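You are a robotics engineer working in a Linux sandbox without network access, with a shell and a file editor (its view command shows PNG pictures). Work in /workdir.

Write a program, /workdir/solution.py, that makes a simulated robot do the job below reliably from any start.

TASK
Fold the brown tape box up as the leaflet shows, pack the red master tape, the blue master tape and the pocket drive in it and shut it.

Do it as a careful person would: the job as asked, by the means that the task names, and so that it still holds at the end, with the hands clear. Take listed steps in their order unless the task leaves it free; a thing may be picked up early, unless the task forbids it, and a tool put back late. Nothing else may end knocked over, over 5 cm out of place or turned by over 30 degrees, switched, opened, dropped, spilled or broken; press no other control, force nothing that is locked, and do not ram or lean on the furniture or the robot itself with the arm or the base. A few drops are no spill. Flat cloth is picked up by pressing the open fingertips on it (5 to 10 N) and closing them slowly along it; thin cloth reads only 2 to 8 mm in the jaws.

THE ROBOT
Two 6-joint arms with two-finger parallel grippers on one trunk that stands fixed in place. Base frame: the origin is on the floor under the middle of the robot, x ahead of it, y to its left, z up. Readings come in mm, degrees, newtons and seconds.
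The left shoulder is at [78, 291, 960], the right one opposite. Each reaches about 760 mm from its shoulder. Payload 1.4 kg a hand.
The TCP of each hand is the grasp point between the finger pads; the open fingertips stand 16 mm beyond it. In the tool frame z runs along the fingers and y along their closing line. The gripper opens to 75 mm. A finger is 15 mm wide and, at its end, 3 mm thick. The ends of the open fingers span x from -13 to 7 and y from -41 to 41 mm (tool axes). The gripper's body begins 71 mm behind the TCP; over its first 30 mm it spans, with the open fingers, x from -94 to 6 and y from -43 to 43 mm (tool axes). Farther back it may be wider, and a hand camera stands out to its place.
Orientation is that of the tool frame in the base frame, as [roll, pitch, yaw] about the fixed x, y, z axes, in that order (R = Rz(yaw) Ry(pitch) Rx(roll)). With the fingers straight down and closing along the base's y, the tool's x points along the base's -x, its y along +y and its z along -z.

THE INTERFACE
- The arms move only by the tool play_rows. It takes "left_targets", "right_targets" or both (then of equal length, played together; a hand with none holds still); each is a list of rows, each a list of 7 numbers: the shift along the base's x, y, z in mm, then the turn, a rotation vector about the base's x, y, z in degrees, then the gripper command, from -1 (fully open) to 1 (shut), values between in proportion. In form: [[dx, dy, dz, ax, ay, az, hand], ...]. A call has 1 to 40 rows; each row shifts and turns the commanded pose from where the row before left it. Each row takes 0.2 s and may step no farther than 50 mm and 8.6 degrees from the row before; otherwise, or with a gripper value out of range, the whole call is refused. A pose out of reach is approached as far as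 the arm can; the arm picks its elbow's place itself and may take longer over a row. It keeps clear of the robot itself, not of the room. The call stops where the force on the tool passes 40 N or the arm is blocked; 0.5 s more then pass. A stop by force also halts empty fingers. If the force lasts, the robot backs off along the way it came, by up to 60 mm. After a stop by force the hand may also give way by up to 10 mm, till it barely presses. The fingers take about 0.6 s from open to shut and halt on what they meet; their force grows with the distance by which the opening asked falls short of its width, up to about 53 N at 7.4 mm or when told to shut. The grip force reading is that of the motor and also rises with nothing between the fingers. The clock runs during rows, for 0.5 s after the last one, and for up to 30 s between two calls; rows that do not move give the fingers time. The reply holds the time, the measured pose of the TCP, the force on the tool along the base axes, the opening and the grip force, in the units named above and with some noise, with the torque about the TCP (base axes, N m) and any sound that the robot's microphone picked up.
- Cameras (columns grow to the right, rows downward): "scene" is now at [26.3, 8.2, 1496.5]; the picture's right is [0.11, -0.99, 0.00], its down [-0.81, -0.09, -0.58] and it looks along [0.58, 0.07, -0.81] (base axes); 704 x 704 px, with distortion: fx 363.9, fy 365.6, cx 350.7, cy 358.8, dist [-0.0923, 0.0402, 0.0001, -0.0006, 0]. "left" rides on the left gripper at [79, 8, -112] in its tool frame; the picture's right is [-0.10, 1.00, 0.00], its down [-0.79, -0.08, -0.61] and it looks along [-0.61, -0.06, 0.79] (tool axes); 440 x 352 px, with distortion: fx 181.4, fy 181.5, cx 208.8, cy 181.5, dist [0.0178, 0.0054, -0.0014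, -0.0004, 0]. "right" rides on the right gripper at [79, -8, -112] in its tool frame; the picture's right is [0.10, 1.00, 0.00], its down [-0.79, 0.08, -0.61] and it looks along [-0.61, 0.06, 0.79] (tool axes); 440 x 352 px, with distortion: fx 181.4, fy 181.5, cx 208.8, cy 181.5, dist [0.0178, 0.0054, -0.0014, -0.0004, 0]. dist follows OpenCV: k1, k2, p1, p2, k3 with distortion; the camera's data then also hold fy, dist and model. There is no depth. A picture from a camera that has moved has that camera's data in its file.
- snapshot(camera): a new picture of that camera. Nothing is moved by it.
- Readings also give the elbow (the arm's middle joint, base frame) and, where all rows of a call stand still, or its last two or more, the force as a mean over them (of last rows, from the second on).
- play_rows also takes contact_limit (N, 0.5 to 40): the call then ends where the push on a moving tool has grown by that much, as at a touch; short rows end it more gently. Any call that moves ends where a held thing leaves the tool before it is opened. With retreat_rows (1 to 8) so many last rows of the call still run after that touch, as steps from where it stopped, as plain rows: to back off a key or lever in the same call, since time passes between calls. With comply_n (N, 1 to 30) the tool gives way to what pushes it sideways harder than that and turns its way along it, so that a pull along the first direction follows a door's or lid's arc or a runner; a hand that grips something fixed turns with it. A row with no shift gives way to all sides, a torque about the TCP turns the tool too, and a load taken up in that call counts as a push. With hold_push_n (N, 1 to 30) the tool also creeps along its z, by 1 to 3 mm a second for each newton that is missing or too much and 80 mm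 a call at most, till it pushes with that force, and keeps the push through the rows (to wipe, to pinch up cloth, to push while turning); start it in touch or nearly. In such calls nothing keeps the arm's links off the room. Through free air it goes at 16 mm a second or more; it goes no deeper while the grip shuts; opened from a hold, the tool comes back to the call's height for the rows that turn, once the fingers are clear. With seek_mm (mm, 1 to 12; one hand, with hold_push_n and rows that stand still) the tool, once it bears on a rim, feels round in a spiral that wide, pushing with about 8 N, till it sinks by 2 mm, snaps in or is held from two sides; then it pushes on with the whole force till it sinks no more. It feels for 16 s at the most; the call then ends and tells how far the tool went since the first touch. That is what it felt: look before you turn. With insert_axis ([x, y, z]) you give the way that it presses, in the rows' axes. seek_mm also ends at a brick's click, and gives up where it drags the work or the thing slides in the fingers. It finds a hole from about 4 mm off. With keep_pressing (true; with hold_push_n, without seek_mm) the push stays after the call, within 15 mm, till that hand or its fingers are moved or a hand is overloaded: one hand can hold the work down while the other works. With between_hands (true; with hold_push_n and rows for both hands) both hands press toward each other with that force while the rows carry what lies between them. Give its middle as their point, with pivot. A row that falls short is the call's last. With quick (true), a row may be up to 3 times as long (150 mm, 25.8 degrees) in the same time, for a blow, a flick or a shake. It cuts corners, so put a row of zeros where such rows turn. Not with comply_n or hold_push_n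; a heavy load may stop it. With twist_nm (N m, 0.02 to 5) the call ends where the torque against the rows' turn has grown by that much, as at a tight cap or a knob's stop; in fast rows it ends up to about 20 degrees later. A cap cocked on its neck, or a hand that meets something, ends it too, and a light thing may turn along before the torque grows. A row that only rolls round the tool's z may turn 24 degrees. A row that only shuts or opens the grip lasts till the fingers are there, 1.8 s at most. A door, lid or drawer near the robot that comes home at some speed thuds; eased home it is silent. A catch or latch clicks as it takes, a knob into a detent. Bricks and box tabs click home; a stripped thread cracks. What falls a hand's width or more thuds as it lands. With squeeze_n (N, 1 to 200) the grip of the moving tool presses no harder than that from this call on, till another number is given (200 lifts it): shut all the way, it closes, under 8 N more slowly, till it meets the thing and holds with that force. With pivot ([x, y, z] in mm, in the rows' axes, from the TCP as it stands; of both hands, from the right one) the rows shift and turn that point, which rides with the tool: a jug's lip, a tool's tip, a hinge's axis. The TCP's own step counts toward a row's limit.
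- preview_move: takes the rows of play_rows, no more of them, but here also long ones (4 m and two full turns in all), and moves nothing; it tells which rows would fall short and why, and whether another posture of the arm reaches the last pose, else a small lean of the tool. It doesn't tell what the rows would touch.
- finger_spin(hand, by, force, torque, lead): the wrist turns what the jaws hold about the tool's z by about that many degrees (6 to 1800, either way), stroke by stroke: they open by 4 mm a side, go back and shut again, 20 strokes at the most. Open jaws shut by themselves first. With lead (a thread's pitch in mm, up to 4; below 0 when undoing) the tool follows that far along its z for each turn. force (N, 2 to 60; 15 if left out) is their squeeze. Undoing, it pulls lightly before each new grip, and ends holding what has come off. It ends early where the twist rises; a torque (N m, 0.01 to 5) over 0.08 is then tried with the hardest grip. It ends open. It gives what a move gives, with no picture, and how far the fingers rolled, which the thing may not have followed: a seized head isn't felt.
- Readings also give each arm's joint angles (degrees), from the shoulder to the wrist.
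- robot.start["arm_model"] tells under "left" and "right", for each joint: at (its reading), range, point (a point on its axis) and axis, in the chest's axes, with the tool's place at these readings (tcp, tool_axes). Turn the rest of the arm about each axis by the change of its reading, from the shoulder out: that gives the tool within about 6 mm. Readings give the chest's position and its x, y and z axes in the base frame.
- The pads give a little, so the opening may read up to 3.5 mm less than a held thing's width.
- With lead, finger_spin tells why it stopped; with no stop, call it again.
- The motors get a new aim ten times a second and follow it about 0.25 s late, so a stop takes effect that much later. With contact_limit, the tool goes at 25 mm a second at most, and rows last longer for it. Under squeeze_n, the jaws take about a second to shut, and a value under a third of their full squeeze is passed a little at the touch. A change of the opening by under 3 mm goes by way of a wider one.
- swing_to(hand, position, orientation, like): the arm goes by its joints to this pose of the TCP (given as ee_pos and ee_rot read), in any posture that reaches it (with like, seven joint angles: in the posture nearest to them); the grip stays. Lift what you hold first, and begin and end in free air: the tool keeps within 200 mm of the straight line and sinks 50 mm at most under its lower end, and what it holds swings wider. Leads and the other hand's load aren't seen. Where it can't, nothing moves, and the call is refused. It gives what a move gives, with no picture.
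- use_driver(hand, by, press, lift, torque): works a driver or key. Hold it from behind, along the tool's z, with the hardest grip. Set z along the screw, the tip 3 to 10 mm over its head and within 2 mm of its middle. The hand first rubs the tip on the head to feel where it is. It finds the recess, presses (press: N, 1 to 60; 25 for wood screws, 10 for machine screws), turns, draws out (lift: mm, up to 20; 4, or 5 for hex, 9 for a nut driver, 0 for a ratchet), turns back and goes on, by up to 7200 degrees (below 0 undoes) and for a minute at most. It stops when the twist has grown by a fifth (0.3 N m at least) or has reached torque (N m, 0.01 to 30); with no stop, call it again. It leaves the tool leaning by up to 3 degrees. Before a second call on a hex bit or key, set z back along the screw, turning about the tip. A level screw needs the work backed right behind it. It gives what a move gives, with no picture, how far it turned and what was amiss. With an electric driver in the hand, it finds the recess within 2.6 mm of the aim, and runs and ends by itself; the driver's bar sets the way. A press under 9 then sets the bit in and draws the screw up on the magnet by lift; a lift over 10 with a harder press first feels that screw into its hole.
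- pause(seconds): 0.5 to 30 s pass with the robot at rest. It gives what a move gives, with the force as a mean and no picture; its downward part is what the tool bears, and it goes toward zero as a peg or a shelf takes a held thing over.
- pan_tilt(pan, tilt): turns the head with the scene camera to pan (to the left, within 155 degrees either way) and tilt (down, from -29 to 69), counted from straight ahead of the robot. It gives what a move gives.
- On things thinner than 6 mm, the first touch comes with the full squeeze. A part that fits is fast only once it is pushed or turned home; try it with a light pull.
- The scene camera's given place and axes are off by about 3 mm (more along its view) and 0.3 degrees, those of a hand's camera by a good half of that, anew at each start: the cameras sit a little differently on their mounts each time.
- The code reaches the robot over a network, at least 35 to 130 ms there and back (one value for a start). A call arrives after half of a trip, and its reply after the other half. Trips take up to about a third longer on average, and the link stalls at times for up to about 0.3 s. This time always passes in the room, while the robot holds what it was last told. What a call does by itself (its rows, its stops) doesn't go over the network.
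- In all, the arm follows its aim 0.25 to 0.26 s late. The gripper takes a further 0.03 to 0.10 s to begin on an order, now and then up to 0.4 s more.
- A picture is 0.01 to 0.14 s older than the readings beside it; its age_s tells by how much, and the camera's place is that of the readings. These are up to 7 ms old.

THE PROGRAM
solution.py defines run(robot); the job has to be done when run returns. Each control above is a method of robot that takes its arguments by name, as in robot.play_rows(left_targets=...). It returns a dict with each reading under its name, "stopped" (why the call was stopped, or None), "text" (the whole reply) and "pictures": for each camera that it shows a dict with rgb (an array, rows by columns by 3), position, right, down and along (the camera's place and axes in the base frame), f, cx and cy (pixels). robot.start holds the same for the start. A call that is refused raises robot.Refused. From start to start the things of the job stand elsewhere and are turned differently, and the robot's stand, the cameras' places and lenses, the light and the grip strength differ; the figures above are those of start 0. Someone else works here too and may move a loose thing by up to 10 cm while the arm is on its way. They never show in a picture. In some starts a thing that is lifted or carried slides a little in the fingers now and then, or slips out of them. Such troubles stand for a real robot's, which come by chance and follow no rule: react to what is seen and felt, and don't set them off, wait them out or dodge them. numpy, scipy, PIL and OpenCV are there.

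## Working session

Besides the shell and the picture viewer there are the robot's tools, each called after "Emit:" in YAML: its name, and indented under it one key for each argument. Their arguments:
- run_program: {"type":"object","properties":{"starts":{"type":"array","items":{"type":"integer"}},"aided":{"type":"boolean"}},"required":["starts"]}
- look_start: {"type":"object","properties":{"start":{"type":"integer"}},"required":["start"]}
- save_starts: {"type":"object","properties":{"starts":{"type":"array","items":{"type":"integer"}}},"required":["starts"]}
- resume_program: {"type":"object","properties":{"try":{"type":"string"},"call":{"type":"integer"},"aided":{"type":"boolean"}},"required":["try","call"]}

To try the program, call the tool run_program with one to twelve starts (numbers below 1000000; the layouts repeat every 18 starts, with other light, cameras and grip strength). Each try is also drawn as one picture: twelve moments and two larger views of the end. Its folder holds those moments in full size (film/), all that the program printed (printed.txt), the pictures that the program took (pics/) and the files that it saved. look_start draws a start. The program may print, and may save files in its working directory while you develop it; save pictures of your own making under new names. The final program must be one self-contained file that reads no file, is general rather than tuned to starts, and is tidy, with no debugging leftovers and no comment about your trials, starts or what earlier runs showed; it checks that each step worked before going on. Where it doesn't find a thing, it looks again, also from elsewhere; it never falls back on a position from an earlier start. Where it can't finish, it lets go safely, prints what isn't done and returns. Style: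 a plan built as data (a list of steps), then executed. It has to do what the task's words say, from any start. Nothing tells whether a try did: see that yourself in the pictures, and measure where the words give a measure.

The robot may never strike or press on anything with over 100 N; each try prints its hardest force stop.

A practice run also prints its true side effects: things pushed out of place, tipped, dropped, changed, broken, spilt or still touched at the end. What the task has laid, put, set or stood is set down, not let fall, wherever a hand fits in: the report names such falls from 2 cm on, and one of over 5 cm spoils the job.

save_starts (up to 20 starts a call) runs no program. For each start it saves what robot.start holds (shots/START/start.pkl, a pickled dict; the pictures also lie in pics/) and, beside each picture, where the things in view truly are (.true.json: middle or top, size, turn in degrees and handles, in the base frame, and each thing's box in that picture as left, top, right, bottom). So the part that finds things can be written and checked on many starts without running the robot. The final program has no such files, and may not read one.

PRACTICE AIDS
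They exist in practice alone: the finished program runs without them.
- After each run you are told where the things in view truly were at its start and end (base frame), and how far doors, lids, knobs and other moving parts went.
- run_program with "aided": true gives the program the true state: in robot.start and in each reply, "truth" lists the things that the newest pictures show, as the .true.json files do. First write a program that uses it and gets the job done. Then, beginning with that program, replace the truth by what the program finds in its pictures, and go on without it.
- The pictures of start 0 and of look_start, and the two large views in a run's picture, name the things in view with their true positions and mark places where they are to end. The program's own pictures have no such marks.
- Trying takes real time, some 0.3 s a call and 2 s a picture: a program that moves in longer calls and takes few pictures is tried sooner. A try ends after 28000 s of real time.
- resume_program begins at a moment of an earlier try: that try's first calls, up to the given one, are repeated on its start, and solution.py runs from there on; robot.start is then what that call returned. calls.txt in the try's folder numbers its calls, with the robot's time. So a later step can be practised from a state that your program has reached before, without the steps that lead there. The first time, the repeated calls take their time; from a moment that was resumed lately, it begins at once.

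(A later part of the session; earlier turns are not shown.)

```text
truly, at the start (base frame, mm): brown tape box middle [503.0, 188.0, 751.0], turned 8.0 degrees; master tape middle [390.0, -104.0, 758.0], turned 150.0 degrees; brown tape box inside top [503.0, 189.0, 753.0], turned 8.0 degrees; master tape middle [473.0, -275.0, 758.0], turned 6.0 degrees; pocket drive middle [512.0, -102.0, 758.0], turned -81.0 degrees; brown tape box left side middle [387.0, 172.0, 751.0], turned to 0.0 degrees (shut 90.0, open 0.0); brown tape box left front ear middle [403.0, 51.0, 751.0], turned to -0.0 degrees (shut 90.0, open 0.0); brown tape box left back ear middle [371.0, 293.0, 751.0], turned to 0.0 degrees (shut 90.0, open 0.0); brown tape box front wall middle [519.0, 66.0, 751.0], turned to -0.0 degrees (shut 90.0, open 0.0); brown tape box wall top middle [523.0, 38.0, 751.0], turned to -0.0 degrees (shut 90.0, open 0.0); brown tape box back wall middle [487.0, 309.0, 751.0], turned to -0.0 degrees (shut 90.0, open 0.0); brown tape box inner wall middle [527.0, 10.0, 751.0], turned to -0.0 degrees (shut 90.0, open 0.0); brown tape box left lid wing middle [365.0, 414.0, 751.0], turned to 0.0 degrees (shut 90.0, open 0.0); brown tape box right side middle [619.0, 203.0, 751.0], turned to 0.0 degrees (shut 90.0, open 0.0); brown tape box lid middle [472.0, 425.0, 751.0], turned to 0.0 degrees (shut 90.0, open 0.0); brown tape box right front ear middle [635.0, 81.0, 751.0], turned to -0.0 degrees (shut 90.0, open 0.0)
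truly, at the end (base frame, mm): brown tape box middle [403.0, -69.0, 751.0], turned 0.0 degrees; master tape middle [439.0, -100.0, 761.0], turned -93.0 degrees; brown tape box inside top [403.0, -67.0, 753.0], turned 0.0 degrees; master tape middle [361.0, -99.0, 761.0], turned 91.0 degrees; pocket drive middle [398.0, -20.0, 761.0], turned 0.0 degrees; brown tape box wall top middle [403.0, -163.0, 803.0], turned to 90.3 degrees (shut 90.0, open 0.0); brown tape box front wall middle [403.0, -166.0, 777.0], turned to 89.4 degrees (shut 90.0, open 0.0); brown tape box inner wall middle [403.0, -159.0, 777.0], turned to 88.9 degrees (shut 90.0, open 0.0); brown tape box lid flap middle [403.0, -154.0, 775.0], turned to 85.4 degrees (shut 90.0, open 0.0); brown tape box right front ear middle [465.0, -162.0, 777.0], turned to 89.6 degrees (shut 90.0, open 0.0); brown tape box left side middle [312.0, -69.0, 777.0], turned to 90.5 degrees (shut 90.0, open 0.0)
truly, parts that move: brown tape box left side turns from 90 (shut) to 0 (open) degrees: 0 at the start, 0 to 138.5 on the way, 90.5 at the end; brown tape box left front ear turns from 90 (shut) to 0 (open) degrees: -0 at the start, -8.1 to 151.5 on the way, 89.6 at the end; brown tape box left back ear turns from 90 (shut) to 0 (open) degrees: 0 at the start, -8.1 to 164.9 on the way, 92.8 at the end; brown tape box front wall turns from 90 (shut) to 0 (open) degrees: -0 at the start, -3.7 to 91.2 on the way, 89.4 at the end; brown tape box wall top turns from 90 (shut) to 0 (open) degrees: -0 at the start, -0.2 to 98.5 on the way, 90.3 at the end; brown tape box back wall turns from 90 (shut) to 0 (open) degrees: -0 at the start, -0.7 to 90.5 on the way, 87.7 at the end; brown tape box inner wall turns from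 90 (shut) to 0 (open) degrees: -0 at the start, -0 to 109 on the way, 88.9 at the end; brown tape box left lid wing turns from 90 (shut) to 0 (open) degrees: 0 at the start, 0 to 163.5 on the way, 93.4 at the end
The box is folded, packed and shut.

start 184: the program ran to its end; ended at 1106 s after 562 calls; force stops 0; side effects: none; picture: runs/065_start184/film.png
truly, at the start (base frame, mm): brown tape box middle [394.0, 42.0, 752.0], turned 13.0 degrees; master tape middle [416.0, -272.0, 758.0], turned -10.0 degrees; brown tape box inside top [394.0, 43.0, 753.0], turned 13.0 degrees; master tape middle [473.0, -385.0, 758.0], turned -96.0 degrees; pocket drive middle [329.0, -387.0, 758.0], turned -90.0 degrees; brown tape box left side middle [280.0, 16.0, 752.0], turned to -0.0 degrees (shut 90.0, open 0.0); brown tape box left front ear middle [306.0, -103.0, 752.0], turned to -0.0 degrees (shut 90.0, open 0.0); brown tape box left back ear middle [253.0, 135.0, 752.0], turned to -0.0 degrees (shut 90.0, open 0.0); brown tape box front wall middle [420.0, -78.0, 752.0], turned to -0.0 degrees (shut 90.0, open 0.0); brown tape box wall top middle [427.0, -106.0, 752.0], turned to -0.0 degrees (shut 90.0, open 0.0); brown tape box inner wall middle [433.0, -134.0, 752.0], turned to 0.0 degrees (shut 90.0, open 0.0); brown tape box back wall middle [367.0, 161.0, 752.0], turned to -0.1 degrees (shut 90.0, open 0.0); brown tape box right side middle [508.0, 67.0, 752.0], turned to -0.0 degrees (shut 90.0, open 0.0); brown tape box right front ear middle [535.0, -52.0, 752.0], turned to -0.0 degrees (shut 90.0, open 0.0); brown tape box left lid wing middle [237.0, 256.0, 752.0], turned to 0.0 degrees (shut 90.0, open 0.0); brown tape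 box right back ear middle [482.0, 186.0, 752.0], turned to -0.0 degrees (shut 90.0, open 0.0)
truly, at the end (base frame, mm): brown tape box middle [400.0, -62.0, 751.0], turned 0.0 degrees; master tape middle [437.0, -95.0, 761.0], turned 85.0 degrees; brown tape box inside top [400.0, -61.0, 753.0], turned 0.0 degrees; master tape middle [362.0, -97.0, 761.0], turned -89.0 degrees; pocket drive middle [398.0, -15.0, 761.0], turned -178.0 degrees; brown tape box wall top middle [400.0, -156.0, 803.0], turned to 83.3 degrees (shut 90.0, open 0.0); brown tape box front wall middle [400.0, -159.0, 777.0], turned to 89.5 degrees (shut 90.0, open 0.0); brown tape box inner wall middle [400.0, -152.0, 778.0], turned to 95.9 degrees (shut 90.0, open 0.0); brown tape box lid flap middle [400.0, -147.0, 775.0], turned to 85.4 degrees (shut 90.0, open 0.0); brown tape box right front ear middle [462.0, -156.0, 777.0], turned to 89.6 degrees (shut 90.0, open 0.0); brown tape box left side middle [309.0, -62.0, 777.0], turned to 91.2 degrees (shut 90.0, open 0.0)
truly, parts that move: brown tape box left side turns from 90 (shut) to 0 (open) degrees: -0 at the start, -0 to 147.2 on the way, 91.2 at the end; brown tape box left front ear turns from 90 (shut) to 0 (open) degrees: -0 at the start, -25.3 to 152.3 on the way, 89.6 at the end; brown tape box left back ear turns from 90 (shut) to 0 (open) degrees: -0 at the start, -25.6 to 164.8 on the way, 92.6 at the end; brown tape box front wall turns from 90 (shut) to 0 (open) degrees: -0 at the start, -2.9 to 90.6 on the way, 89.5 at the end; brown tape box wall top turns from 90 (shut) to 0 (open) degrees: -0 at the start, -0.2 to 95.2 on the way, 83.3 at the end; brown tape box inner wall turns from 90 (shut) to 0 (open) degrees: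 0 at the start, 0 to 109.8 on the way, 95.9 at the end; brown tape box back wall turns from 90 (shut) to 0 (open) degrees: -0.1 at the start, -0.9 to 90.5 on the way, 87.7 at the end; brown tape box right side turns from 90 (shut) to 0 (open) degrees: -0 at the start, -0 to 148.4 on the way, 89.6 at the end
The box is folded, packed and shut.

start 185: the program ran to its end; ended at 1380 s after 700 calls; force stops 1, the hardest at 40 N; side effects: none; picture: runs/065_start185/film.png
truly, at the start (base frame, mm): brown tape box middle [461.0, 178.0, 751.0], turned -19.0 degrees; master tape middle [380.0, -98.0, 758.0], turned 16.0 degrees; brown tape box inside top [461.0, 180.0, 753.0], turned -19.0 degrees; master tape middle [622.0, -43.0, 758.0], turned -172.0 degrees; pocket drive middle [559.0, -135.0, 758.0], turned -16.0 degrees; brown tape box left side middle [350.0, 217.0, 751.0], turned to 0.0 degrees (shut 90.0, open 0.0); brown tape box left front ear middle [310.0, 101.0, 751.0], turned to -0.0 degrees (shut 90.0, open 0.0); brown tape box front wall middle [420.0, 63.0, 751.0], turned to -0.0 degrees (shut 90.0, open 0.0); brown tape box left back ear middle [390.0, 332.0, 751.0], turned to 0.0 degrees (shut 90.0, open 0.0); brown tape box wall top middle [411.0, 36.0, 751.0], turned to 0.0 degrees (shut 90.0, open 0.0); brown tape box inner wall middle [402.0, 9.0, 751.0], turned to 0.0 degrees (shut 90.0, open 0.0); brown tape box back wall middle [501.0, 294.0, 751.0], turned to -0.0 degrees (shut 90.0, open 0.0); brown tape box right side middle [571.0, 140.0, 751.0], turned to 0.0 degrees (shut 90.0, open 0.0); brown tape box right front ear middle [531.0, 24.0, 751.0], turned to -0.0 degrees (shut 90.0, open 0.0); brown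 tape box left lid wing middle [439.0, 443.0, 751.0], turned to 0.0 degrees (shut 90.0, open 0.0); brown tape box right back ear middle [611.0, 255.0, 751.0], turned to 0.0 degrees (shut 90.0, open 0.0)
truly, at the end (base frame, mm): brown tape box middle [394.0, -63.0, 751.0], turned -1.0 degrees; master tape middle [432.0, -98.0, 761.0], turned 87.0 degrees; brown tape box inside top [394.0, -61.0, 753.0], turned -1.0 degrees; master tape middle [355.0, -96.0, 761.0], turned -91.0 degrees; pocket drive middle [389.0, -13.0, 761.0], turned -1.0 degrees; brown tape box wall top middle [393.0, -157.0, 803.0], turned to 77.7 degrees (shut 90.0, open 0.0); brown tape box front wall middle [393.0, -160.0, 777.0], turned to 89.6 degrees (shut 90.0, open 0.0); brown tape box inner wall middle [393.0, -153.0, 779.0], turned to 101.3 degrees (shut 90.0, open 0.0); brown tape box lid flap middle [393.0, -148.0, 775.0], turned to 85.5 degrees (shut 90.0, open 0.0); brown tape box right front ear middle [456.0, -157.0, 777.0], turned to 89.6 degrees (shut 90.0, open 0.0); brown tape box left side middle [303.0, -62.0, 777.0], turned to 90.6 degrees (shut 90.0, open 0.0)
truly, parts that move: brown tape box left side turns from 90 (shut) to 0 (open) degrees: 0 at the start, 0 to 145.5 on the way, 90.6 at the end; brown tape box left front ear turns from 90 (shut) to 0 (open) degrees: -0 at the start, -20.4 to 152.4 on the way, 89.6 at the end; brown tape box front wall turns from 90 (shut) to 0 (open) degrees: -0 at the start, -2.8 to 90.6 on the way, 89.6 at the end; brown tape box left back ear turns from 90 (shut) to 0 (open) degrees: 0 at the start, -20.7 to 164.5 on the way, 92.8 at the end; brown tape box wall top turns from 90 (shut) to 0 (open) degrees: 0 at the start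, -0.3 to 81.2 on the way, 77.7 at the end; brown tape box inner wall turns from 90 (shut) to 0 (open) degrees: 0 at the start, 0 to 111.6 on the way, 101.3 at the end; brown tape box back wall turns from 90 (shut) to 0 (open) degrees: -0 at the start, -2 to 90.5 on the way, 87.8 at the end; brown tape box right side turns from 90 (shut) to 0 (open) degrees: 0 at the start, 0 to 149.2 on the way, 89.6 at the end
The box is folded, packed and shut.

start 186: the program ran to its end; ended at 1372 s after 713 calls; force stops 2, the hardest at 40 N; side effects: none; picture: runs/065_start186/film.png
truly, at the start (base frame, mm): brown tape box middle [478.0, 157.0, 751.0], turned 3.0 degrees; master tape middle [557.0, -254.0, 758.0], turned -25.0 degrees; brown tape box inside top [478.0, 159.0, 753.0], turned 3.0 degrees; master tape middle [648.0, -42.0, 758.0], turned 125.0 degrees; pocket drive middle [460.0, -130.0, 758.0], turned -90.0 degrees; brown tape box left side middle [361.0, 150.0, 751.0], turned to 0.0 degrees (shut 90.0, open 0.0); brown tape box left front ear middle [368.0, 28.0, 751.0], turned to -0.0 degrees (shut 90.0, open 0.0); brown tape box left back ear middle [354.0, 272.0, 751.0], turned to 0.0 degrees (shut 90.0, open 0.0); brown tape box front wall middle [485.0, 35.0, 751.0], turned to -0.0 degrees (shut 90.0, open 0.0); brown tape box wall top middle [487.0, 7.0, 751.0], turned to -0.0 degrees (shut 90.0, open 0.0); brown tape box inner wall middle [489.0, -22.0, 751.0], turned to 0.0 degrees (shut 90.0, open 0.0); brown tape box back wall middle [471.0, 279.0, 751.0], turned to -0.0 degrees (shut 90.0, open 0.0); brown tape box left lid wing middle [356.0, 393.0, 751.0], turned to 0.0 degrees (shut 90.0, open 0.0); brown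 tape box right side middle [595.0, 164.0, 751.0], turned to 0.0 degrees (shut 90.0, open 0.0); brown tape box right front ear middle [602.0, 42.0, 751.0], turned to -0.0 degrees (shut 90.0, open 0.0); brown tape box lid middle [464.0, 396.0, 751.0], turned to 0.0 degrees (shut 90.0, open 0.0)
truly, at the end (base frame, mm): brown tape box middle [425.0, -56.0, 751.0], turned 0.0 degrees; master tape middle [459.0, -86.0, 761.0], turned 93.0 degrees; brown tape box inside top [425.0, -55.0, 753.0], turned 0.0 degrees; master tape middle [383.0, -88.0, 761.0], turned 90.0 degrees; pocket drive middle [419.0, -5.0, 761.0], turned 1.0 degrees; brown tape box wall top middle [426.0, -150.0, 803.0], turned to 89.8 degrees (shut 90.0, open 0.0); brown tape box front wall middle [426.0, -153.0, 777.0], turned to 89.4 degrees (shut 90.0, open 0.0); brown tape box inner wall middle [426.0, -146.0, 777.0], turned to 89.4 degrees (shut 90.0, open 0.0); brown tape box lid flap middle [426.0, -141.0, 775.0], turned to 85.4 degrees (shut 90.0, open 0.0)
truly, parts that move: brown tape box left side turns from 90 (shut) to 0 (open) degrees: 0 at the start, 0 to 138.9 on the way, 89.6 at the end; brown tape box left front ear turns from 90 (shut) to 0 (open) degrees: -0 at the start, -8.5 to 151.5 on the way, 89.6 at the end; brown tape box left back ear turns from 90 (shut) to 0 (open) degrees: 0 at the start, -8.5 to 164.8 on the way, 92.5 at the end; brown tape box front wall turns from 90 (shut) to 0 (open) degrees: -0 at the start, -3.6 to 91.1 on the way, 89.4 at the end; brown tape box wall top turns from 90 (shut) to 0 (open) degrees: -0 at the start, -0.2 to 98.4 on the way, 89.8 at the end; brown tape box inner wall turns from 90 (shut) to 0 (open) degrees: 0 at the start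, -0.1 to 108.8 on the way, 89.4 at the end; brown tape box back wall turns from 90 (shut) to 0 (open) degrees: -0 at the start, -1.7 to 1.3 on the way, 0 at the end; brown tape box left lid wing turns from 90 (shut) to 0 (open) degrees: 0 at the start, 0 to 161.6 on the way, 92.4 at the end
The box is folded, packed and shut.

start 187: the program ran to its end; ended at 1248 s after 615 calls; force stops 1, the hardest at 40 N; side effects: none; picture: runs/065_start187/film.png
truly, at the start (base frame, mm): brown tape box middle [472.0, 62.0, 751.0], turned 14.0 degrees; master tape middle [368.0, -218.0, 758.0], turned 171.0 degrees; brown tape box inside top [472.0, 64.0, 753.0], turned 14.0 degrees; master tape middle [503.0, -296.0, 758.0], turned -176.0 degrees; pocket drive middle [621.0, -168.0, 758.0], turned -153.0 degrees; brown tape box left side middle [358.0, 33.0, 751.0], turned to 0.0 degrees (shut 90.0, open 0.0); brown tape box left back ear middle [329.0, 151.0, 751.0], turned to 0.0 degrees (shut 90.0, open 0.0); brown tape box left front ear middle [389.0, -85.0, 751.0], turned to -0.0 degrees (shut 90.0, open 0.0); brown tape box back wall middle [442.0, 181.0, 751.0], turned to -0.0 degrees (shut 90.0, open 0.0); brown tape box left lid wing middle [308.0, 271.0, 751.0], turned to 0.0 degrees (shut 90.0, open 0.0); brown tape box inner wall middle [516.0, -112.0, 751.0], turned to -0.0 degrees (shut 90.0, open 0.0); brown tape box wall top middle [509.0, -84.0, 751.0], turned to -0.0 degrees (shut 90.0, open 0.0); brown tape box front wall middle [502.0, -56.0, 751.0], turned to -0.0 degrees (shut 90.0, open 0.0); brown tape box lid middle [413.0, 294.0, 751.0], turned to 0.0 degrees (shut 90.0, open 0.0); brown tape box right side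 middle [586.0, 91.0, 751.0], turned to 0.0 degrees (shut 90.0, open 0.0); brown tape box right back ear middle [555.0, 209.0, 751.0], turned to 0.0 degrees (shut 90.0, open 0.0)
truly, at the end (base frame, mm): brown tape box middle [399.0, -66.0, 751.0], turned 1.0 degrees; master tape middle [436.0, -99.0, 761.0], turned -89.0 degrees; brown tape box inside top [399.0, -64.0, 753.0], turned 1.0 degrees; master tape middle [359.0, -95.0, 761.0], turned -91.0 degrees; pocket drive middle [391.0, -17.0, 761.0], turned -178.0 degrees; brown tape box wall top middle [400.0, -159.0, 803.0], turned to 90.4 degrees (shut 90.0, open 0.0); brown tape box front wall middle [400.0, -162.0, 777.0], turned to 89.4 degrees (shut 90.0, open 0.0); brown tape box inner wall middle [400.0, -155.0, 777.0], turned to 88.8 degrees (shut 90.0, open 0.0); brown tape box lid flap middle [400.0, -151.0, 775.0], turned to 85.4 degrees (shut 90.0, open 0.0)
truly, parts that move: brown tape box left side turns from 90 (shut) to 0 (open) degrees: 0 at the start, 0 to 144.3 on the way, 90.4 at the end; brown tape box left back ear turns from 90 (shut) to 0 (open) degrees: 0 at the start, -17.8 to 164.5 on the way, 92.9 at the end; brown tape box left front ear turns from 90 (shut) to 0 (open) degrees: -0 at the start, -17.6 to 151.6 on the way, 89.6 at the end; brown tape box back wall turns from 90 (shut) to 0 (open) degrees: -0 at the start, -1.4 to 1.7 on the way, 0 at the end; brown tape box left lid wing turns from 90 (shut) to 0 (open) degrees: 0 at the start, 0 to 162.7 on the way, 93.2 at the end; brown tape box inner wall turns from 90 (shut) to 0 (open) degrees: -0 at the start, -0 to 109.8 on the way, 88.8 at the end; brown tape box wall top turns from 90 (shut) to 0 (open) degrees: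 -0 at the start, -0.3 to 98.4 on the way, 90.4 at the end; brown tape box front wall turns from 90 (shut) to 0 (open) degrees: -0 at the start, -1.7 to 91.1 on the way, 89.4 at the end
The box is folded, packed and shut.

start 188: the program ran to its end; ended at 1341 s after 666 calls; force stops 0; side effects: none; picture: runs/065_start188/film.png
truly, at the start (base frame, mm): brown tape box middle [341.0, 257.0, 751.0], turned 13.0 degrees; master tape middle [255.0, -68.0, 758.0], turned -76.0 degrees; brown tape box inside top [340.0, 259.0, 753.0], turned 13.0 degrees; master tape middle [389.0, -7.0, 758.0], turned 40.0 degrees; pocket drive middle [542.0, -41.0, 758.0], turned 97.0 degrees; brown tape box back wall middle [314.0, 376.0, 751.0], turned to -0.0 degrees (shut 90.0, open 0.0); brown tape box left back ear middle [200.0, 350.0, 751.0], turned to 0.0 degrees (shut 90.0, open 0.0); brown tape box left side middle [226.0, 231.0, 751.0], turned to 0.0 degrees (shut 90.0, open 0.0); brown tape box right back ear middle [428.0, 401.0, 751.0], turned to 0.0 degrees (shut 90.0, open 0.0); brown tape box right side middle [455.0, 282.0, 751.0], turned to 0.0 degrees (shut 90.0, open 0.0); brown tape box lid middle [288.0, 490.0, 751.0], turned to 0.0 degrees (shut 90.0, open 0.0); brown tape box left front ear middle [253.0, 112.0, 751.0], turned to -0.0 degrees (shut 90.0, open 0.0); brown tape box inner wall middle [380.0, 82.0, 751.0], turned to -0.0 degrees (shut 90.0, open 0.0); brown tape box front wall middle [367.0, 138.0, 751.0], turned to -0.0 degrees (shut 90.0, open 0.0); brown tape box wall top middle [374.0, 109.0, 751.0], turned to -0.0 degrees (shut 90.0, open 0.0); brown tape box left lid wing middle [183.0, 470.0, 751.0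], turned to 0.0 degrees (shut 90.0, open 0.0)
truly, at the end (base frame, mm): brown tape box middle [397.0, -62.0, 751.0], turned 0.0 degrees; master tape middle [434.0, -99.0, 761.0], turned 91.0 degrees; brown tape box inside top [397.0, -61.0, 753.0], turned 0.0 degrees; master tape middle [356.0, -93.0, 761.0], turned 91.0 degrees; pocket drive middle [392.0, -11.0, 761.0], turned 0.0 degrees; brown tape box wall top middle [398.0, -156.0, 803.0], turned to 85.6 degrees (shut 90.0, open 0.0); brown tape box front wall middle [398.0, -159.0, 777.0], turned to 89.5 degrees (shut 90.0, open 0.0); brown tape box inner wall middle [398.0, -152.0, 778.0], turned to 93.6 degrees (shut 90.0, open 0.0); brown tape box lid flap middle [398.0, -147.0, 775.0], turned to 85.5 degrees (shut 90.0, open 0.0); brown tape box right front ear middle [460.0, -156.0, 777.0], turned to 89.6 degrees (shut 90.0, open 0.0); brown tape box left side middle [306.0, -62.0, 777.0], turned to 89.6 degrees (shut 90.0, open 0.0)
truly, parts that move: brown tape box back wall turns from 90 (shut) to 0 (open) degrees: -0 at the start, -1.9 to 1.6 on the way, 0 at the end; brown tape box left back ear turns from 90 (shut) to 0 (open) degrees: 0 at the start, -27.9 to 164.6 on the way, 92.7 at the end; brown tape box left side turns from 90 (shut) to 0 (open) degrees: 0 at the start, 0 to 146.8 on the way, 89.6 at the end; brown tape box right back ear turns from 90 (shut) to 0 (open) degrees: 0 at the start, -29.7 to 150.8 on the way, 85.9 at the end; brown tape box right side turns from 90 (shut) to 0 (open) degrees: 0 at the start, 0 to 147.5 on the way, 89.6 at the end; brown tape box lid turns from 90 (shut) to 0 (open) degrees: 0 at the start, -0.8 to 94.4 on the way, 94.3 at the end; brown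 tape box left front ear turns from 90 (shut) to 0 (open) degrees: -0 at the start, -27.9 to 151.4 on the way, 89.6 at the end; brown tape box inner wall turns from 90 (shut) to 0 (open) degrees: -0 at the start, -0 to 109.2 on the way, 93.6 at the end
The box is folded, packed and shut.

start 189: the program ran to its end; ended at 1211 s after 630 calls; force stops 0; side effects: none; picture: runs/065_start189/film.png
truly, at the start (base frame, mm): brown tape box middle [299.0, 153.0, 751.0], turned -14.0 degrees; master tape middle [229.0, -148.0, 758.0], turned -53.0 degrees; brown tape box inside top [300.0, 154.0, 753.0], turned -14.0 degrees; master tape middle [291.0, -273.0, 758.0], turned -155.0 degrees; pocket drive middle [460.0, -122.0, 758.0], turned -17.0 degrees; brown tape box front wall middle [270.0, 34.0, 751.0], turned to -0.0 degrees (shut 90.0, open 0.0); brown tape box wall top middle [263.0, 6.0, 751.0], turned to -0.0 degrees (shut 90.0, open 0.0); brown tape box right side middle [413.0, 125.0, 751.0], turned to 0.0 degrees (shut 90.0, open 0.0); brown tape box right front ear middle [384.0, 6.0, 751.0], turned to -0.0 degrees (shut 90.0, open 0.0); brown tape box inner wall middle [256.0, -22.0, 751.0], turned to 0.0 degrees (shut 90.0, open 0.0); brown tape box left side middle [185.0, 181.0, 751.0], turned to 0.0 degrees (shut 90.0, open 0.0); brown tape box left front ear middle [156.0, 61.0, 751.0], turned to -0.0 degrees (shut 90.0, open 0.0); brown tape box back wall middle [328.0, 271.0, 751.0], turned to -0.0 degrees (shut 90.0, open 0.0); brown tape box right back ear middle [442.0, 243.0, 751.0], turned to 0.0 degrees (shut 90.0, open 0.0); brown tape box left back ear middle [215.0, 299.0, 751.0], turned to 0.0 degrees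 (shut 90.0, open 0.0); brown tape box lid middle [356.0, 385.0, 751.0], turned to 0.0 degrees (shut 90.0, open 0.0)
truly, at the end (base frame, mm): brown tape box middle [394.0, -64.0, 751.0], turned 0.0 degrees; master tape middle [429.0, -95.0, 761.0], turned 89.0 degrees; brown tape box inside top [394.0, -62.0, 753.0], turned 0.0 degrees; master tape middle [354.0, -94.0, 761.0], turned -90.0 degrees; pocket drive middle [383.0, -13.0, 761.0], turned 0.0 degrees; brown tape box wall top middle [394.0, -157.0, 802.0], turned to 91.6 degrees (shut 90.0, open 0.0); brown tape box front wall middle [394.0, -161.0, 777.0], turned to 89.4 degrees (shut 90.0, open 0.0); brown tape box inner wall middle [394.0, -153.0, 777.0], turned to 87.6 degrees (shut 90.0, open 0.0); brown tape box lid flap middle [394.0, -149.0, 775.0], turned to 85.5 degrees (shut 90.0, open 0.0); brown tape box right front ear middle [456.0, -158.0, 777.0], turned to 89.6 degrees (shut 90.0, open 0.0); brown tape box left side middle [303.0, -63.0, 777.0], turned to 89.7 degrees (shut 90.0, open 0.0)
truly, parts that move: brown tape box front wall turns from 90 (shut) to 0 (open) degrees: -0 at the start, -8.2 to 90.9 on the way, 89.4 at the end; brown tape box wall top turns from 90 (shut) to 0 (open) degrees: -0 at the start, -0.1 to 98.3 on the way, 91.6 at the end; brown tape box right side turns from 90 (shut) to 0 (open) degrees: 0 at the start, 0 to 147.1 on the way, 89.7 at the end; brown tape box right front ear turns from 90 (shut) to 0 (open) degrees: -0 at the start, -25.1 to 152.1 on the way, 89.6 at the end; brown tape box inner wall turns from 90 (shut) to 0 (open) degrees: 0 at the start, -0.1 to 110.3 on the way, 87.6 at the end; brown tape box left side turns from 90 (shut) to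 0 (open) degrees: 0 at the start, 0 to 140.9 on the way, 89.7 at the end; brown tape box left front ear turns from 90 (shut) to 0 (open) degrees: -0 at the start, -14.3 to 152.3 on the way, 89.6 at the end; brown tape box back wall turns from 90 (shut) to 0 (open) degrees: -0 at the start, -2.1 to 1.8 on the way, 0 at the end
trouble: a move was stopped: row 25 (row 25: the arm would meet the other arm; short by 4.0 mm and 2.0 degrees)
The box is folded, packed and shut.

start 190: the program ran to its end; ended at 1150 s after 602 calls; force stops 2, the hardest at 40 N; side effects: none; picture: runs/065_start190/film.png
truly, at the start (base frame, mm): brown tape box middle [530.0, 78.0, 751.0], turned 27.0 degrees; master tape middle [407.0, -374.0, 758.0], turned -90.0 degrees; brown tape box inside top [529.0, 80.0, 753.0], turned 27.0 degrees; master tape middle [476.0, -271.0, 758.0], turned -92.0 degrees; pocket drive middle [602.0, -180.0, 758.0], turned 155.0 degrees; brown tape box left back ear middle [370.0, 132.0, 751.0], turned to 0.0 degrees (shut 90.0, open 0.0); brown tape box left lid wing middle [323.0, 244.0, 751.0], turned to 0.0 degrees (shut 90.0, open 0.0); brown tape box left side middle [426.0, 24.0, 751.0], turned to 0.0 degrees (shut 90.0, open 0.0); brown tape box back wall middle [473.0, 187.0, 751.0], turned to -0.0 degrees (shut 90.0, open 0.0); brown tape box lid middle [419.0, 291.0, 751.0], turned to 0.0 degrees (shut 90.0, open 0.0); brown tape box left front ear middle [482.0, -84.0, 751.0], turned to -0.0 degrees (shut 90.0, open 0.0); brown tape box lid flap middle [367.0, 390.0, 751.0], turned to 0.0 degrees (shut 90.0, open 0.0); brown tape box right back ear middle [577.0, 240.0, 751.0], turned to 0.0 degrees (shut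 90.0, open 0.0); brown tape box front wall middle [586.0, -30.0, 751.0], turned to -0.0 degrees (shut 90.0, open 0.0); brown tape box right lid wing middle [513.0, 343.0, 751.0], turned to 0.0 degrees (shut 90.0, open 0.0); brown tape box right side middle [633.0, 132.0, 751.0], turned to 0.0 degrees (shut 90.0, open 0.0)
truly, at the end (base frame, mm): brown tape box middle [400.0, -69.0, 751.0], turned 0.0 degrees; master tape middle [436.0, -100.0, 761.0], turned -89.0 degrees; brown tape box inside top [400.0, -67.0, 753.0], turned 0.0 degrees; master tape middle [359.0, -100.0, 761.0], turned -90.0 degrees; pocket drive middle [391.0, -16.0, 761.0], turned 179.0 degrees; brown tape box wall top middle [400.0, -162.0, 803.0], turned to 89.7 degrees (shut 90.0, open 0.0); brown tape box front wall middle [400.0, -165.0, 777.0], turned to 89.4 degrees (shut 90.0, open 0.0); brown tape box inner wall middle [400.0, -158.0, 777.0], turned to 89.5 degrees (shut 90.0, open 0.0); brown tape box lid flap middle [400.0, -154.0, 775.0], turned to 85.4 degrees (shut 90.0, open 0.0)
truly, parts that move: brown tape box left back ear turns from 90 (shut) to 0 (open) degrees: 0 at the start, -26.6 to 164.9 on the way, 92.8 at the end; brown tape box left lid wing turns from 90 (shut) to 0 (open) degrees: 0 at the start, 0 to 162.9 on the way, 93 at the end; brown tape box left side turns from 90 (shut) to 0 (open) degrees: 0 at the start, 0 to 146.6 on the way, 90.4 at the end; brown tape box back wall turns from 90 (shut) to 0 (open) degrees: -0 at the start, -1.1 to 1.3 on the way, 0 at the end; brown tape box lid turns from 90 (shut) to 0 (open) degrees: 0 at the start, -0.1 to 94.4 on the way, 94.4 at the end; brown tape box left front ear turns from 90 (shut) to 0 (open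) degrees: -0 at the start, -26.4 to 151.6 on the way, 89.6 at the end; brown tape box lid flap turns from 90 (shut) to 0 (open) degrees: 0 at the start, 0 to 122.7 on the way, 85.4 at the end; brown tape box right back ear turns from 90 (shut) to 0 (open) degrees: 0 at the start, -23.6 to 157.1 on the way, 89.2 at the end
The box is folded, packed and shut.

start 191: the program ran to its end; ended at 1120 s after 572 calls; force stops 0; side effects: none; picture: runs/065_start191/film.png
truly, at the start (base frame, mm): brown tape box middle [345.0, 273.0, 751.0], turned -25.0 degrees; master tape middle [404.0, -179.0, 758.0], turned 56.0 degrees; brown tape box inside top [345.0, 274.0, 753.0], turned -25.0 degrees; master tape middle [376.0, -44.0, 758.0], turned -145.0 degrees; pocket drive middle [517.0, -44.0, 758.0], turned 165.0 degrees; brown tape box front wall middle [293.0, 162.0, 751.0], turned to -0.0 degrees (shut 90.0, open 0.0); brown tape box wall top middle [280.0, 136.0, 751.0], turned to 0.0 degrees (shut 90.0, open 0.0); brown tape box inner wall middle [268.0, 110.0, 751.0], turned to 0.0 degrees (shut 90.0, open 0.0); brown tape box left front ear middle [187.0, 212.0, 751.0], turned to -0.0 degrees (shut 90.0, open 0.0); brown tape box right front ear middle [398.0, 112.0, 751.0], turned to -0.0 degrees (shut 90.0, open 0.0); brown tape box left side middle [239.0, 323.0, 751.0], turned to 0.0 degrees (shut 90.0, open 0.0); brown tape box right side middle [451.0, 223.0, 751.0], turned to 0.0 degrees (shut 90.0, open 0.0); brown tape box back wall middle [397.0, 383.0, 751.0], turned to -0.0 degrees (shut 90.0, open 0.0); brown tape box left back ear middle [291.0, 433.0, 751.0], turned to 0.0 degrees (shut 90.0, open 0.0); brown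 tape box right back ear middle [503.0, 333.0, 751.0], turned to 0.0 degrees (shut 90.0, open 0.0); brown tape box lid middle [447.0, 489.0, 751.0], turned to 0.0 degrees (shut 90.0, open 0.0)
truly, at the end (base frame, mm): brown tape box middle [399.0, -58.0, 751.0], turned 0.0 degrees; master tape middle [435.0, -90.0, 761.0], turned 91.0 degrees; brown tape box inside top [399.0, -56.0, 753.0], turned 0.0 degrees; master tape middle [358.0, -91.0, 761.0], turned -90.0 degrees; pocket drive middle [393.0, -11.0, 761.0], turned -177.0 degrees; brown tape box wall top middle [399.0, -152.0, 803.0], turned to 89.4 degrees (shut 90.0, open 0.0); brown tape box front wall middle [400.0, -155.0, 777.0], turned to 89.4 degrees (shut 90.0, open 0.0); brown tape box inner wall middle [399.0, -148.0, 777.0], turned to 89.8 degrees (shut 90.0, open 0.0); brown tape box lid flap middle [399.0, -143.0, 775.0], turned to 85.4 degrees (shut 90.0, open 0.0)
truly, parts that move: brown tape box front wall turns from 90 (shut) to 0 (open) degrees: -0 at the start, -2.6 to 91.2 on the way, 89.4 at the end; brown tape box wall top turns from 90 (shut) to 0 (open) degrees: 0 at the start, -0.2 to 98.4 on the way, 89.4 at the end; brown tape box inner wall turns from 90 (shut) to 0 (open) degrees: 0 at the start, 0 to 110.3 on the way, 89.8 at the end; brown tape box left front ear turns from 90 (shut) to 0 (open) degrees: -0 at the start, -29.8 to 151.5 on the way, 89.6 at the end; brown tape box right front ear turns from 90 (shut) to 0 (open) degrees: -0 at the start, -39.5 to 151.7 on the way, 89.6 at the end; brown tape box left side turns from 90 (shut) to 0 (open) degrees: 0 at the start, 0 to 148.4 on the way, 90 at the end; brown tape box right side turns from 90 (shut) to 0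 (open) degrees: 0 at the start, 0 to 149.5 on the way, 89.6 at the end; brown tape box back wall turns from 90 (shut) to 0 (open) degrees: -0 at the start, -1.2 to 1.6 on the way, 0 at the end
The box is folded, packed and shut.
```

```bash
cd /workdir; cp solution.py /tmp/solution_065.py; cp -r src /tmp/src_065; ls runs/065_start185; head -5 runs/065_start185/calls.txt; for s in $(seq 180 191); do echo -n "$s: "; grep -ci "click" runs/065_start$s/calls.txt; done; grep -i "click\|thud" runs/065_start185/calls.txt | cut -c1-250 | head; cat > dev/ends.py <<'E'
import glob,cv2,numpy as np,json,sys
def crop(f,c=(400,-62,790),r=62,S=320):
    im=cv2.imread(f); j=json.load(open(f[:-4]+'.json'))
    d=np.array(c,float)-j['position']; x,y,z=(d@np.array(j[k]) for k in ('right','down','along'))
    u,v=j['f']*x/z+j['cx'],j['f']*y/z+j['cy']
    M=np.array([[S/2/r,0,S/2-u*S/2/r],[0,S/2/r,S/2-v*S/2/r]])
    return (255*(cv2.warpAffine(im,M,(S,S),flags=cv2.INTER_CUBIC)/255.)**0.75).astype('uint8')
out=[]
for d in sorted(glob.glob('/workdir/runs/%s_start*'%sys.argv[1])):
    c=crop(sorted(glob.glob(d+'/pics/*scene.png'),key=lambda f:int(f.split('/')[-1].split('_')[0]))[int(sys.argv[2]) if len(sys.argv)>2 else -1]); cv2.putText(c,d.split('start')[-1],(5,20),0,0.7,(0,255,0),2); out.append(c)
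while len(out)%4: out.append(0*out[0])
cv2.imwrite('/workdir/pics/a.png',np.vstack([np.hstack(out[i:i+4]) for i in range(0,len(out),4)]))
E
python3 dev/ends.py 065
```

```text
calls.txt
film
film.png
pics
printed.txt
solution.py
1 3.0 s play_rows
2 4.1 s pause
3 4.2 s snapshot
4 8.3 s play_rows
5 9.4 s pause
180: 0
181: 0
182: 0
183: 0
184: 0
185: 0
186: 0
187: 0
188: 0
189: 0
190: 0
191: 0
```

View /workdir/pics/a.png

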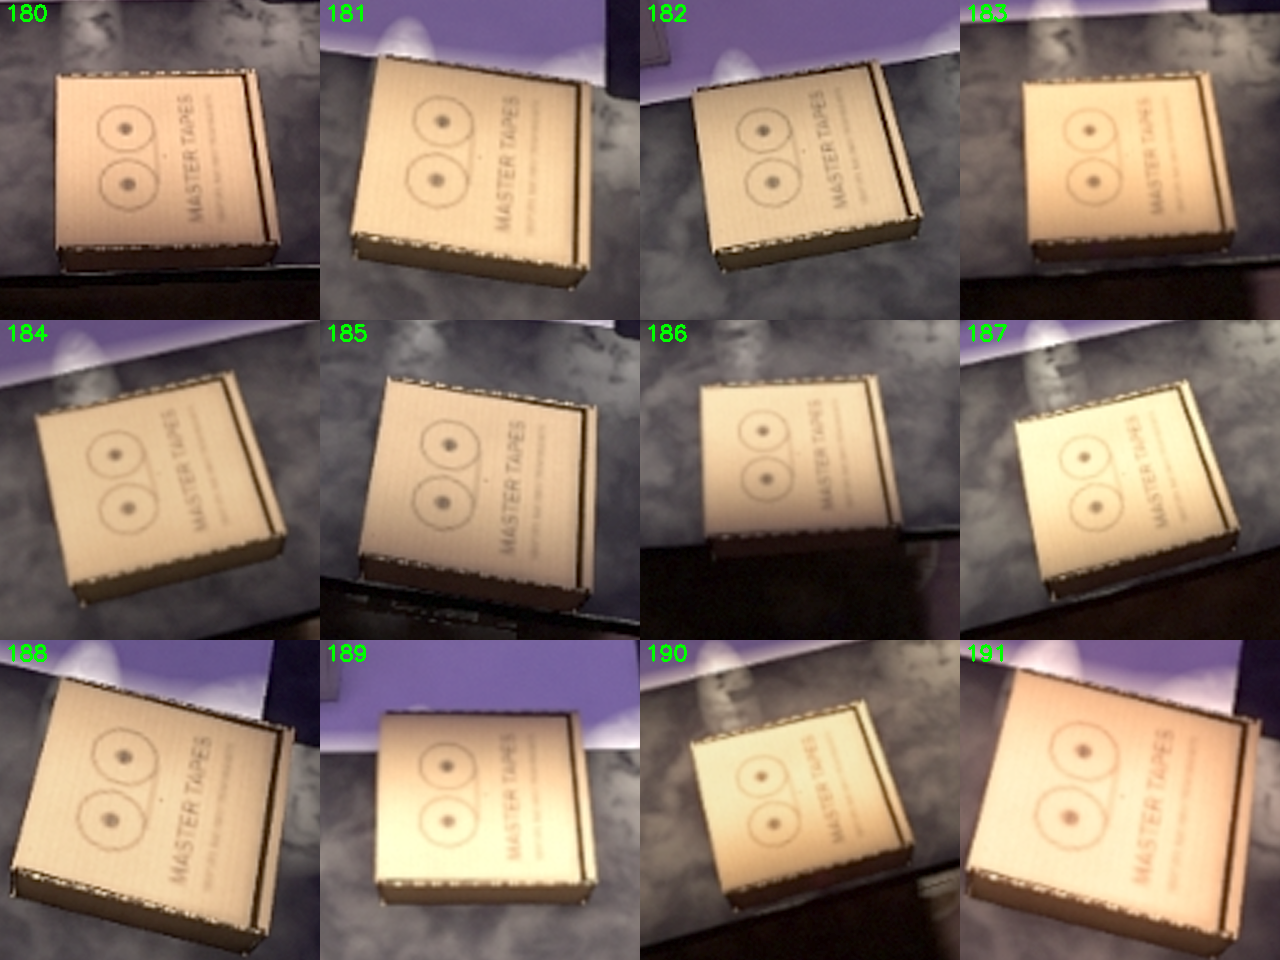

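```bash
cd /workdir; cat dev/wt.py; python3 dev/wt.py '06[1-4]' | awk '{print $1,$3,$5,$NF}' | sort -k2 -n | head -8; grep -H " top r" runs/06[1-4]_*/log.txt | sed 's/runs.//; s/.log.txt//; s/want \[[^]]*\]//' | cut -c1-100 | awk 'NR%2==0' | head -50
```

```text
import pickle,glob,sys,re,numpy as np
for f in sorted(glob.glob('/workdir/runs/%s_*/log.pkl'%sys.argv[1])):
    L=pickle.load(open(f,'rb'));tr=[]
    for n,(name,k,o) in enumerate(L):
        T={t['name'].replace('brown tape box','').strip():t for t in o.get('truth') or []}
        if 'wall top' in T and 'inner wall' in T and o.get('time'): tr.append((o['time'],T['wall top']['now'],T['inner wall']['now'],T.get('front wall',{}).get('now',0),n))
    tr=np.array(tr)
    if not len(tr) or tr[:,1].max()<30: continue
    lk=np.where((tr[:,1]+tr[:,2]>172)&(tr[:,3]>85))[0]
    if not len(lk): print(f.split('/')[-2],'no lock');continue
    t0=tr[lk[0],0]
    print(f.split('/')[-2],'maxWT %.0f maxIW %.0f'%(tr[:,1].max(),tr[:,2].max()),'WT after',np.interp(t0+np.array([10,20,30,45,60,100,150,200,300,400,500,900]),tr[:,0],tr[:,1]).round().astype(int))
061_start147 80 112 74]
064_start7 92 110 84]
063_start13 95 110 85]
061_start135 96 110 85]
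061_start154 96 109 85]
061_start144 97 110 88]
061_start151 97 110 88]
062_start159 97 110 86]
061_start135:#585 top r  is [-11 -85  43] F [ 1  4 20] w0 box(395,12,1)0/0 WT=88 IW=91 
061_start144:#617 top r  is [-10 -85  45] F [ 0  3 21] w0 WT=90 IW=89 
061_start145:#619 top r  is [-12 -85  45] F [ 1  4 20] w0 box(395,14,1)0/0 WT=91 IW=88 
061_start146:#540 top r  is [-13 -84  44] F [ 1  3 18] w0 IW=88 WT=91 
061_start147:#578 top r  is [ -9 -85  45] F [ 0  4 20] w0 WT=78 IW=101 
061_start148:#521 top r  is [-12 -85  44] F [ 1  4 16] w0 box(398,18,1)0/0 WT=85 IW=94 
061_start149:#628 top r  is [-12 -85  46] F [ 0  4 21] w0 box(400,21,1)0/0 IW=86 WT=93 
061_start150:#621 top r  is [-11 -84  44] F [ 0  3 20] w0 WT=91 IW=88 
061_start151:#539 top r  is [-12 -85  44] F [ 0  4 20] w0 IW=89 WT=90 
061_start152:#651 top r  is [-13 -85  43] F [ 2  5 18] w0 box(404,15,1)0/0 IW=93 WT=87 
061_start154:#570 top r  is [-11 -84  44] F [ 0  3 20] w0 WT=86 IW=93 
061_start155:#663 top r  is [ -9 -86  44] F [-1  4 21] w0 WT=94 IW=85 
062_start147:#637 top r  is [-11 -85  44] F [ 0  3 20] w0 WT=90 IW=89 
062_start156:#672 top r  is [ -9 -85  45] F [ 0  5 19] w0 box(403,18,1)0/0 WT=91 IW=88 
062_start157:#554 top r  is [ -9 -85  45] F [ 0  2 22] w0 WT=93 IW=86 
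062_start158:#514 top r  is [-11 -87  45] F [ 0  4 18] w0 box(399,12,0)0/0 WT=91 IW=88 
062_start159:#562 top r  is [-11 -85  45] F [ 0  4 19] w0 IW=90 WT=89 
062_start160:#639 top r  is [-10 -86  46] F [-2  2 22] w0 box(402,12,0)0/0 WT=95 IW=84 
062_start161:#704 top r  is [-10 -85  45] F [-2  2 20] w0 IW=88 WT=92 
062_start162:#696 top r  is [-10 -85  45] F [ 0  3 19] w0 WT=90 IW=89 
063_start10:#295 top r  is [-11 -84  45] F [ 1  2 16] w0 box(393,131,1)4/0 WT=86 IW=93 
063_start12:#292 top r  is [ -9 -84  45] F [ 0  2 17] w0 box(390,129,1)11/0 WT=87 IW=92 
063_start147:#292 top r  is [-11 -84  45] F [ 0  2 17] w0 box(392,132,1)6/0 WT=88 IW=91 
063_start161:#350 top r  is [ -7 -85  48] F [-1  1 17] w0 box(408,143,1)6/0 IW=94 WT=86 
063_start2:#286 top r  is [-14 -83  45] F [ 1  3 17] w0 box(403,139,1)10/0 IW=94 WT=85 
063_start9:#367 top r  is [-10 -85  45] F [ 0  1 16] w0 box(406,138,1)15/0 WT=85 IW=94 
064_start1:#605 top r  is [-13 -85  45] F [ 1  4 20] w0 box(406,18,1)0/0 WT=92 IW=88 
064_start3:#548 top r  is [-11 -85  43] F [-2  3 22] w0 WT=92 IW=87 
064_start4:#589 top r  is [-14 -85  42] F [ 1  4 19] w0 box(399,12,1)0/0 WT=88 IW=91 
064_start6:#685 top r  is [ -9 -87  45] F [ 0  1 19] w0 WT=91 IW=88 
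064_start7:#546 top r  is [-11 -84  45] F [ 0  3 19] w0 box(392,16,1)0/0 IW=91 WT=88 
064_start8:#574 top r  is [-13 -84  44] F [ 1  3 19] w0 IW=88 WT=91 
```

```bash
cd /workdir; sed -n '/roll and lock/,/far wing/p' runs/061_start147/log.txt | cut -c1-170 | tail -32; grep -n -B3 -A2 "top r" runs/061_start147/log.txt | tail -7 | cut -c1-170; python3 - <<'E'
import pickle,glob,numpy as np
for f in sorted(glob.glob('/workdir/runs/06[1-4]_*/log.pkl')):
    L=pickle.load(open(f,'rb'));ev=[];mx=0;last=(0,0)
    for n,(name,k,o) in enumerate(L):
        T={t['name'].replace('brown tape box','').strip():t for t in o.get('truth') or []}
        if 'wall top' in T and 'inner wall' in T: last=(T['wall top']['now'],T['inner wall']['now']);mx=max(mx,last[0])
        if o.get('heard'): ev.append((n,o['heard'],round(last[0]),round(last[1])))
    print(f.split('/')[-2][:13],round(mx),' '.join('%d:%s(%d,%d)'%(e[0],str(e[1]).replace('click','c').replace(' ',''),e[2],e[3]) for e in ev)[:150])
E
```

```text
#225 ===== roll and lock the front wall t=461 
#233   moved box(400,125,0)0/0 
#240 lifted l want [-64 -96  58] is [-62 -94  57] F [-2  2 -1] w2 box(400,123,21)0/9 nFE=90 
#241 under r want [ -10 -188   12] is [ -10 -191    9] F [ 0 -1  0] w0 box(392,130,21)3/10 nFE=87 FW=0 
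#245 look l    0.56 0.69 s4 n207 d[-1.6  1.1  1.5] 
#247 square l want [-35  45   1] is [-42  52   2] F [-2  0 26] w57 box(393,134,0)3/0 nS=92 FW=6 WT=3 IW=2 
#249 f[0. 0.] r want [ -10 -100   79] is [ -9 -91  90] F [-1 -3  0] w62 box(394,134,0)3/0 nFE=90 FW=90 WT=6 IW=5 fFE=90 
#250 f[ 0. -3.] r want [ -10 -100   79] is [-10 -93  81] F [ 0 -2  3] w62  
#251   hinge error 8
#251 d95 r29 m170 o0 r want [ -10 -106   79] is [ -9 -96  82] F [-1 -3  3] w62 WT=8 
#252 d109 r28 m170 o-1 r want [-10 -90  78] is [-10 -90  80] F [-1 -6  1] w62 WT=16 IW=12 
#253 d121 r26 m170 o-1 r want [-10 -84  76] is [ -9 -84  77] F [-3 -7  5] w62 WT=28 fFE=92 
#254 d136 r25 m170 o-1 r want [-10 -79  74] is [ -9 -80  73] F [-1 -5  4] w61 nFE=96 WT=42 fFE=94 
#255 d154 r24 m170 o-0 r want [-10 -75  69] is [ -9 -75  67] F [ 1 -3  4] w59 nFE=98 WT=56 fFE=96 
#256 d165 r23 m170 o0 r want [-10 -71  62] is [ -9 -73  62] F [-1 -4  6] w57 WT=64 IW=13 
#257 d174 r24 m170 o2 r want [-10 -66  58] is [ -9 -72  59] F [-1 -5  7] w54 nFE=97 WT=67 IW=17 
#258 d181 r25 m170 o4 r want [-10 -63  54] is [ -9 -70  56] F [-1 -6  8] w54 box(394,135,0)3/0 WT=69 IW=24 
#259 d193 r44 m170 o5 r want [-10 -61  51] is [-10 -51  47] F [3 0 4] w53 nFE=90 WT=72 IW=35 fS=87 fFE=94 
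#260 f[0. 0.] r want [-10 -99  38] is [  -9 -103   30] F [-1 -2  4] w43 WT=74 IW=48 fFE=92 
#261 f[0. 1.] r want [-10 -99  24] is [  -9 -103   19] F [3 0 5] w35 FW=88 WT=78 IW=68 fFE=89 
#262 f[0. 1.] r want [-10 -99  14] is [  -9 -102   18] F [-1 -4  5] w28 IW=77 
#263   (the held thing left the tool;)
#264 f[0. 1.] r want [-10 -99  10] is [  -9 -101   18] F [ 2 -2  4] w21 box(395,135,0)3/0 FW=89 IW=85 fS=88 
#265 f[ 0. -1.] r want [-10 -99  10] is [  -9 -101   15] F [ 1 -2  5] w21 WT=80 fFE=91 
#266 shut r want [-10 -99  10] is [  -8 -100   16] F [ 1 -2  2] w8 WT=68 IW=112 
#270 shut r want [-10 -99  10] is [  -8 -100   14] F [-1 -5  3] w9 WT=76 IW=104 
#274 shut r want [-10 -99  10] is [  -8 -100   13] F [-1 -5  0] w8 WT=80 IW=100 fFE=90 ['heard: click, click']
#276 off r want [-10 -94 118] is [-12 -94 117] F [3 2 1] w26  
#289 top r want [-10 -81  48] is [-10 -84  45] F [ 1  2 17] w0 box(398,135,0)3/0  
#293 ===== fold up the far wing t=589 box(397,135,0)3/0 
--
107-#574 item r pocket drive 0.66 [393.  66.   0.] [-1.3 -0.   1. ]
108-#574   packed pocket drive [array([ 36., -32.,  10., -90.]), array([-40., -33.,  10., -90.]), array([-8., 52., 10., -1.])]
109-#574 ===== press the front wall home t=1097 
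110:#578 top r want [-10 -81  48] is [ -9 -85  45] F [ 0  4 20] w0 WT=78 IW=101 
111-#579 ===== shut the lid t=1108 
112-#587   moved box(404,-56,0)0/0 
061_start135 96 307:c,c(79,101)
061_start144 97 354:c,c(79,101)
061_start145 98 323:c,c(80,101)
061_start146 98 285:c,c(81,100)
061_start147 80 274:c,c(80,100)
061_start148 99 247:c,c(80,100)
061_start149 98 369:c,c(81,99)
061_start150 98 310:c,c(81,100)
061_start151 97 264:c,c(80,100)
061_start152 98 380:c,c(80,101)
061_start154 96 297:c,c(79,101)
061_start155 98 348:c,c(81,99)
062_start147 98 302:c,c(82,99)
062_start156 98 392:c,c(80,101)
062_start157 98 261:c,c(82,98)
062_start158 98 251:c,c(80,100)
062_start159 97 272:c,c(80,101)
062_start160 98 336:c,c(80,100)
062_start161 98 386:c,c(81,100)
062_start162 99 425:c,c(79,101)
063_start0 98 322:c,c(80,101)
063_start10 98 280:c,c(80,101)
063_start11 99 302:c,c(80,100)
063_start12 98 274:c,c(80,101)
063_start13 95 258:c,c(80,101)
063_start147 98 275:c,c(80,101)
063_start156 98 256:c,c(80,101)
063_start161 99 335:c,c(80,100)
063_start162 98 384:c,c(80,101)
063_start2 97 271:c,c(81,100)
063_start5 98 344:c,c(80,100)
063_start9 98 352:c,c(80,101)
064_start1 98 317:c,c(83,98)
064_start3 98 291:c,c(80,101)
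064_start4 98 305:c,c(80,100)
064_start6 98 403:c,c(80,101)
064_start7 92 289:c,c(82,98)
064_start8 98 316:c,c(80,101)
```

```bash
cd /workdir; python3 - <<'E'
import pickle,glob,numpy as np,re
for r in ('061_start147','064_start7','064_start3','063_start13','063_start5'):
    L=pickle.load(open('runs/%s/log.pkl'%r,'rb'));out=[];last=None
    tops=[int(l.split()[0][1:]) for l in open('runs/%s/log.txt'%r) if ' top r' in l]
    for n,(name,k,o) in enumerate(L):
        T={t['name'].replace('brown tape box','').strip():t for t in o.get('truth') or []}
        if 'wall top' in T and T['wall top']['now']>66:
            w=T['wall top']['now']
            if last is None or abs(w-last)>0.7 or n in tops: out.append('%d%s:%.0f'%(n,'*'*(n in tops),w));last=w
    print(r,' '.join(out))
print(T['wall top'])
E
grep -n "top r" -B3 runs/063_start5/log.txt | cut -c1-150
```

```text
061_start147 257:67 258:69 259:72 260:74 261:78 264:79 265:80 266:68 267:73 268:74 269:73 270:76 271:78 273:77 274:80 276:79 289*:79 298:78 409:76 478:75 514:74 578*:78 584:76 599:76 613:75 626:74
064_start7 270:67 271:69 272:70 273:74 274:78 277:80 278:84 279:85 280:89 281:92 282:90 285:70 286:76 287:78 289:82 291:81 304*:84 386:82 435:81 482:80 546*:88 547:89 551:88 552:87 567:85 596:84
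064_start3 275:71 276:92 277:98 282:97 285:80 286:79 287:77 288:70 289:71 290:77 291:80 293:83 308*:87 317:86 374:85 484:84 548*:92 554:91 569:90 587:89
063_start13 236:68 237:70 238:71 239:72 240:73 241:75 242:79 243:80 244:78 245:83 246:86 247:91 248:94 249:95 250:78 251:79 252:74 253:70 254:74 255:76 257:79 261:80 276*:85
063_start5 334:69 335:84 336:98 337:97 338:98 339:93 340:71 341:75 342:76 343:77 344:80 357*:85
84-#340 shut r want [-10 -99  10] is [  -9 -102   16] F [ 2 -2  2] w9 box(392,137,0)3/0 WT=71 fS=88 IW=109 
85-#344 shut r want [-10 -99  10] is [  -9 -101   14] F [-2 -5  1] w9 WT=80 IW=100 ['heard: click, click']
86-#346 off r want [-10 -94 118] is [-10 -97 116] F [-3 -2 -1] w26  
87:#357 top r want [-10 -81  48] is [-11 -83  48] F [ 1  2 16] w0 box(396,137,1)3/0 WT=85 IW=94 Traceback (most recent call last):
  File "<stdin>", line 11, in <module>
KeyError: 'wall top'
```

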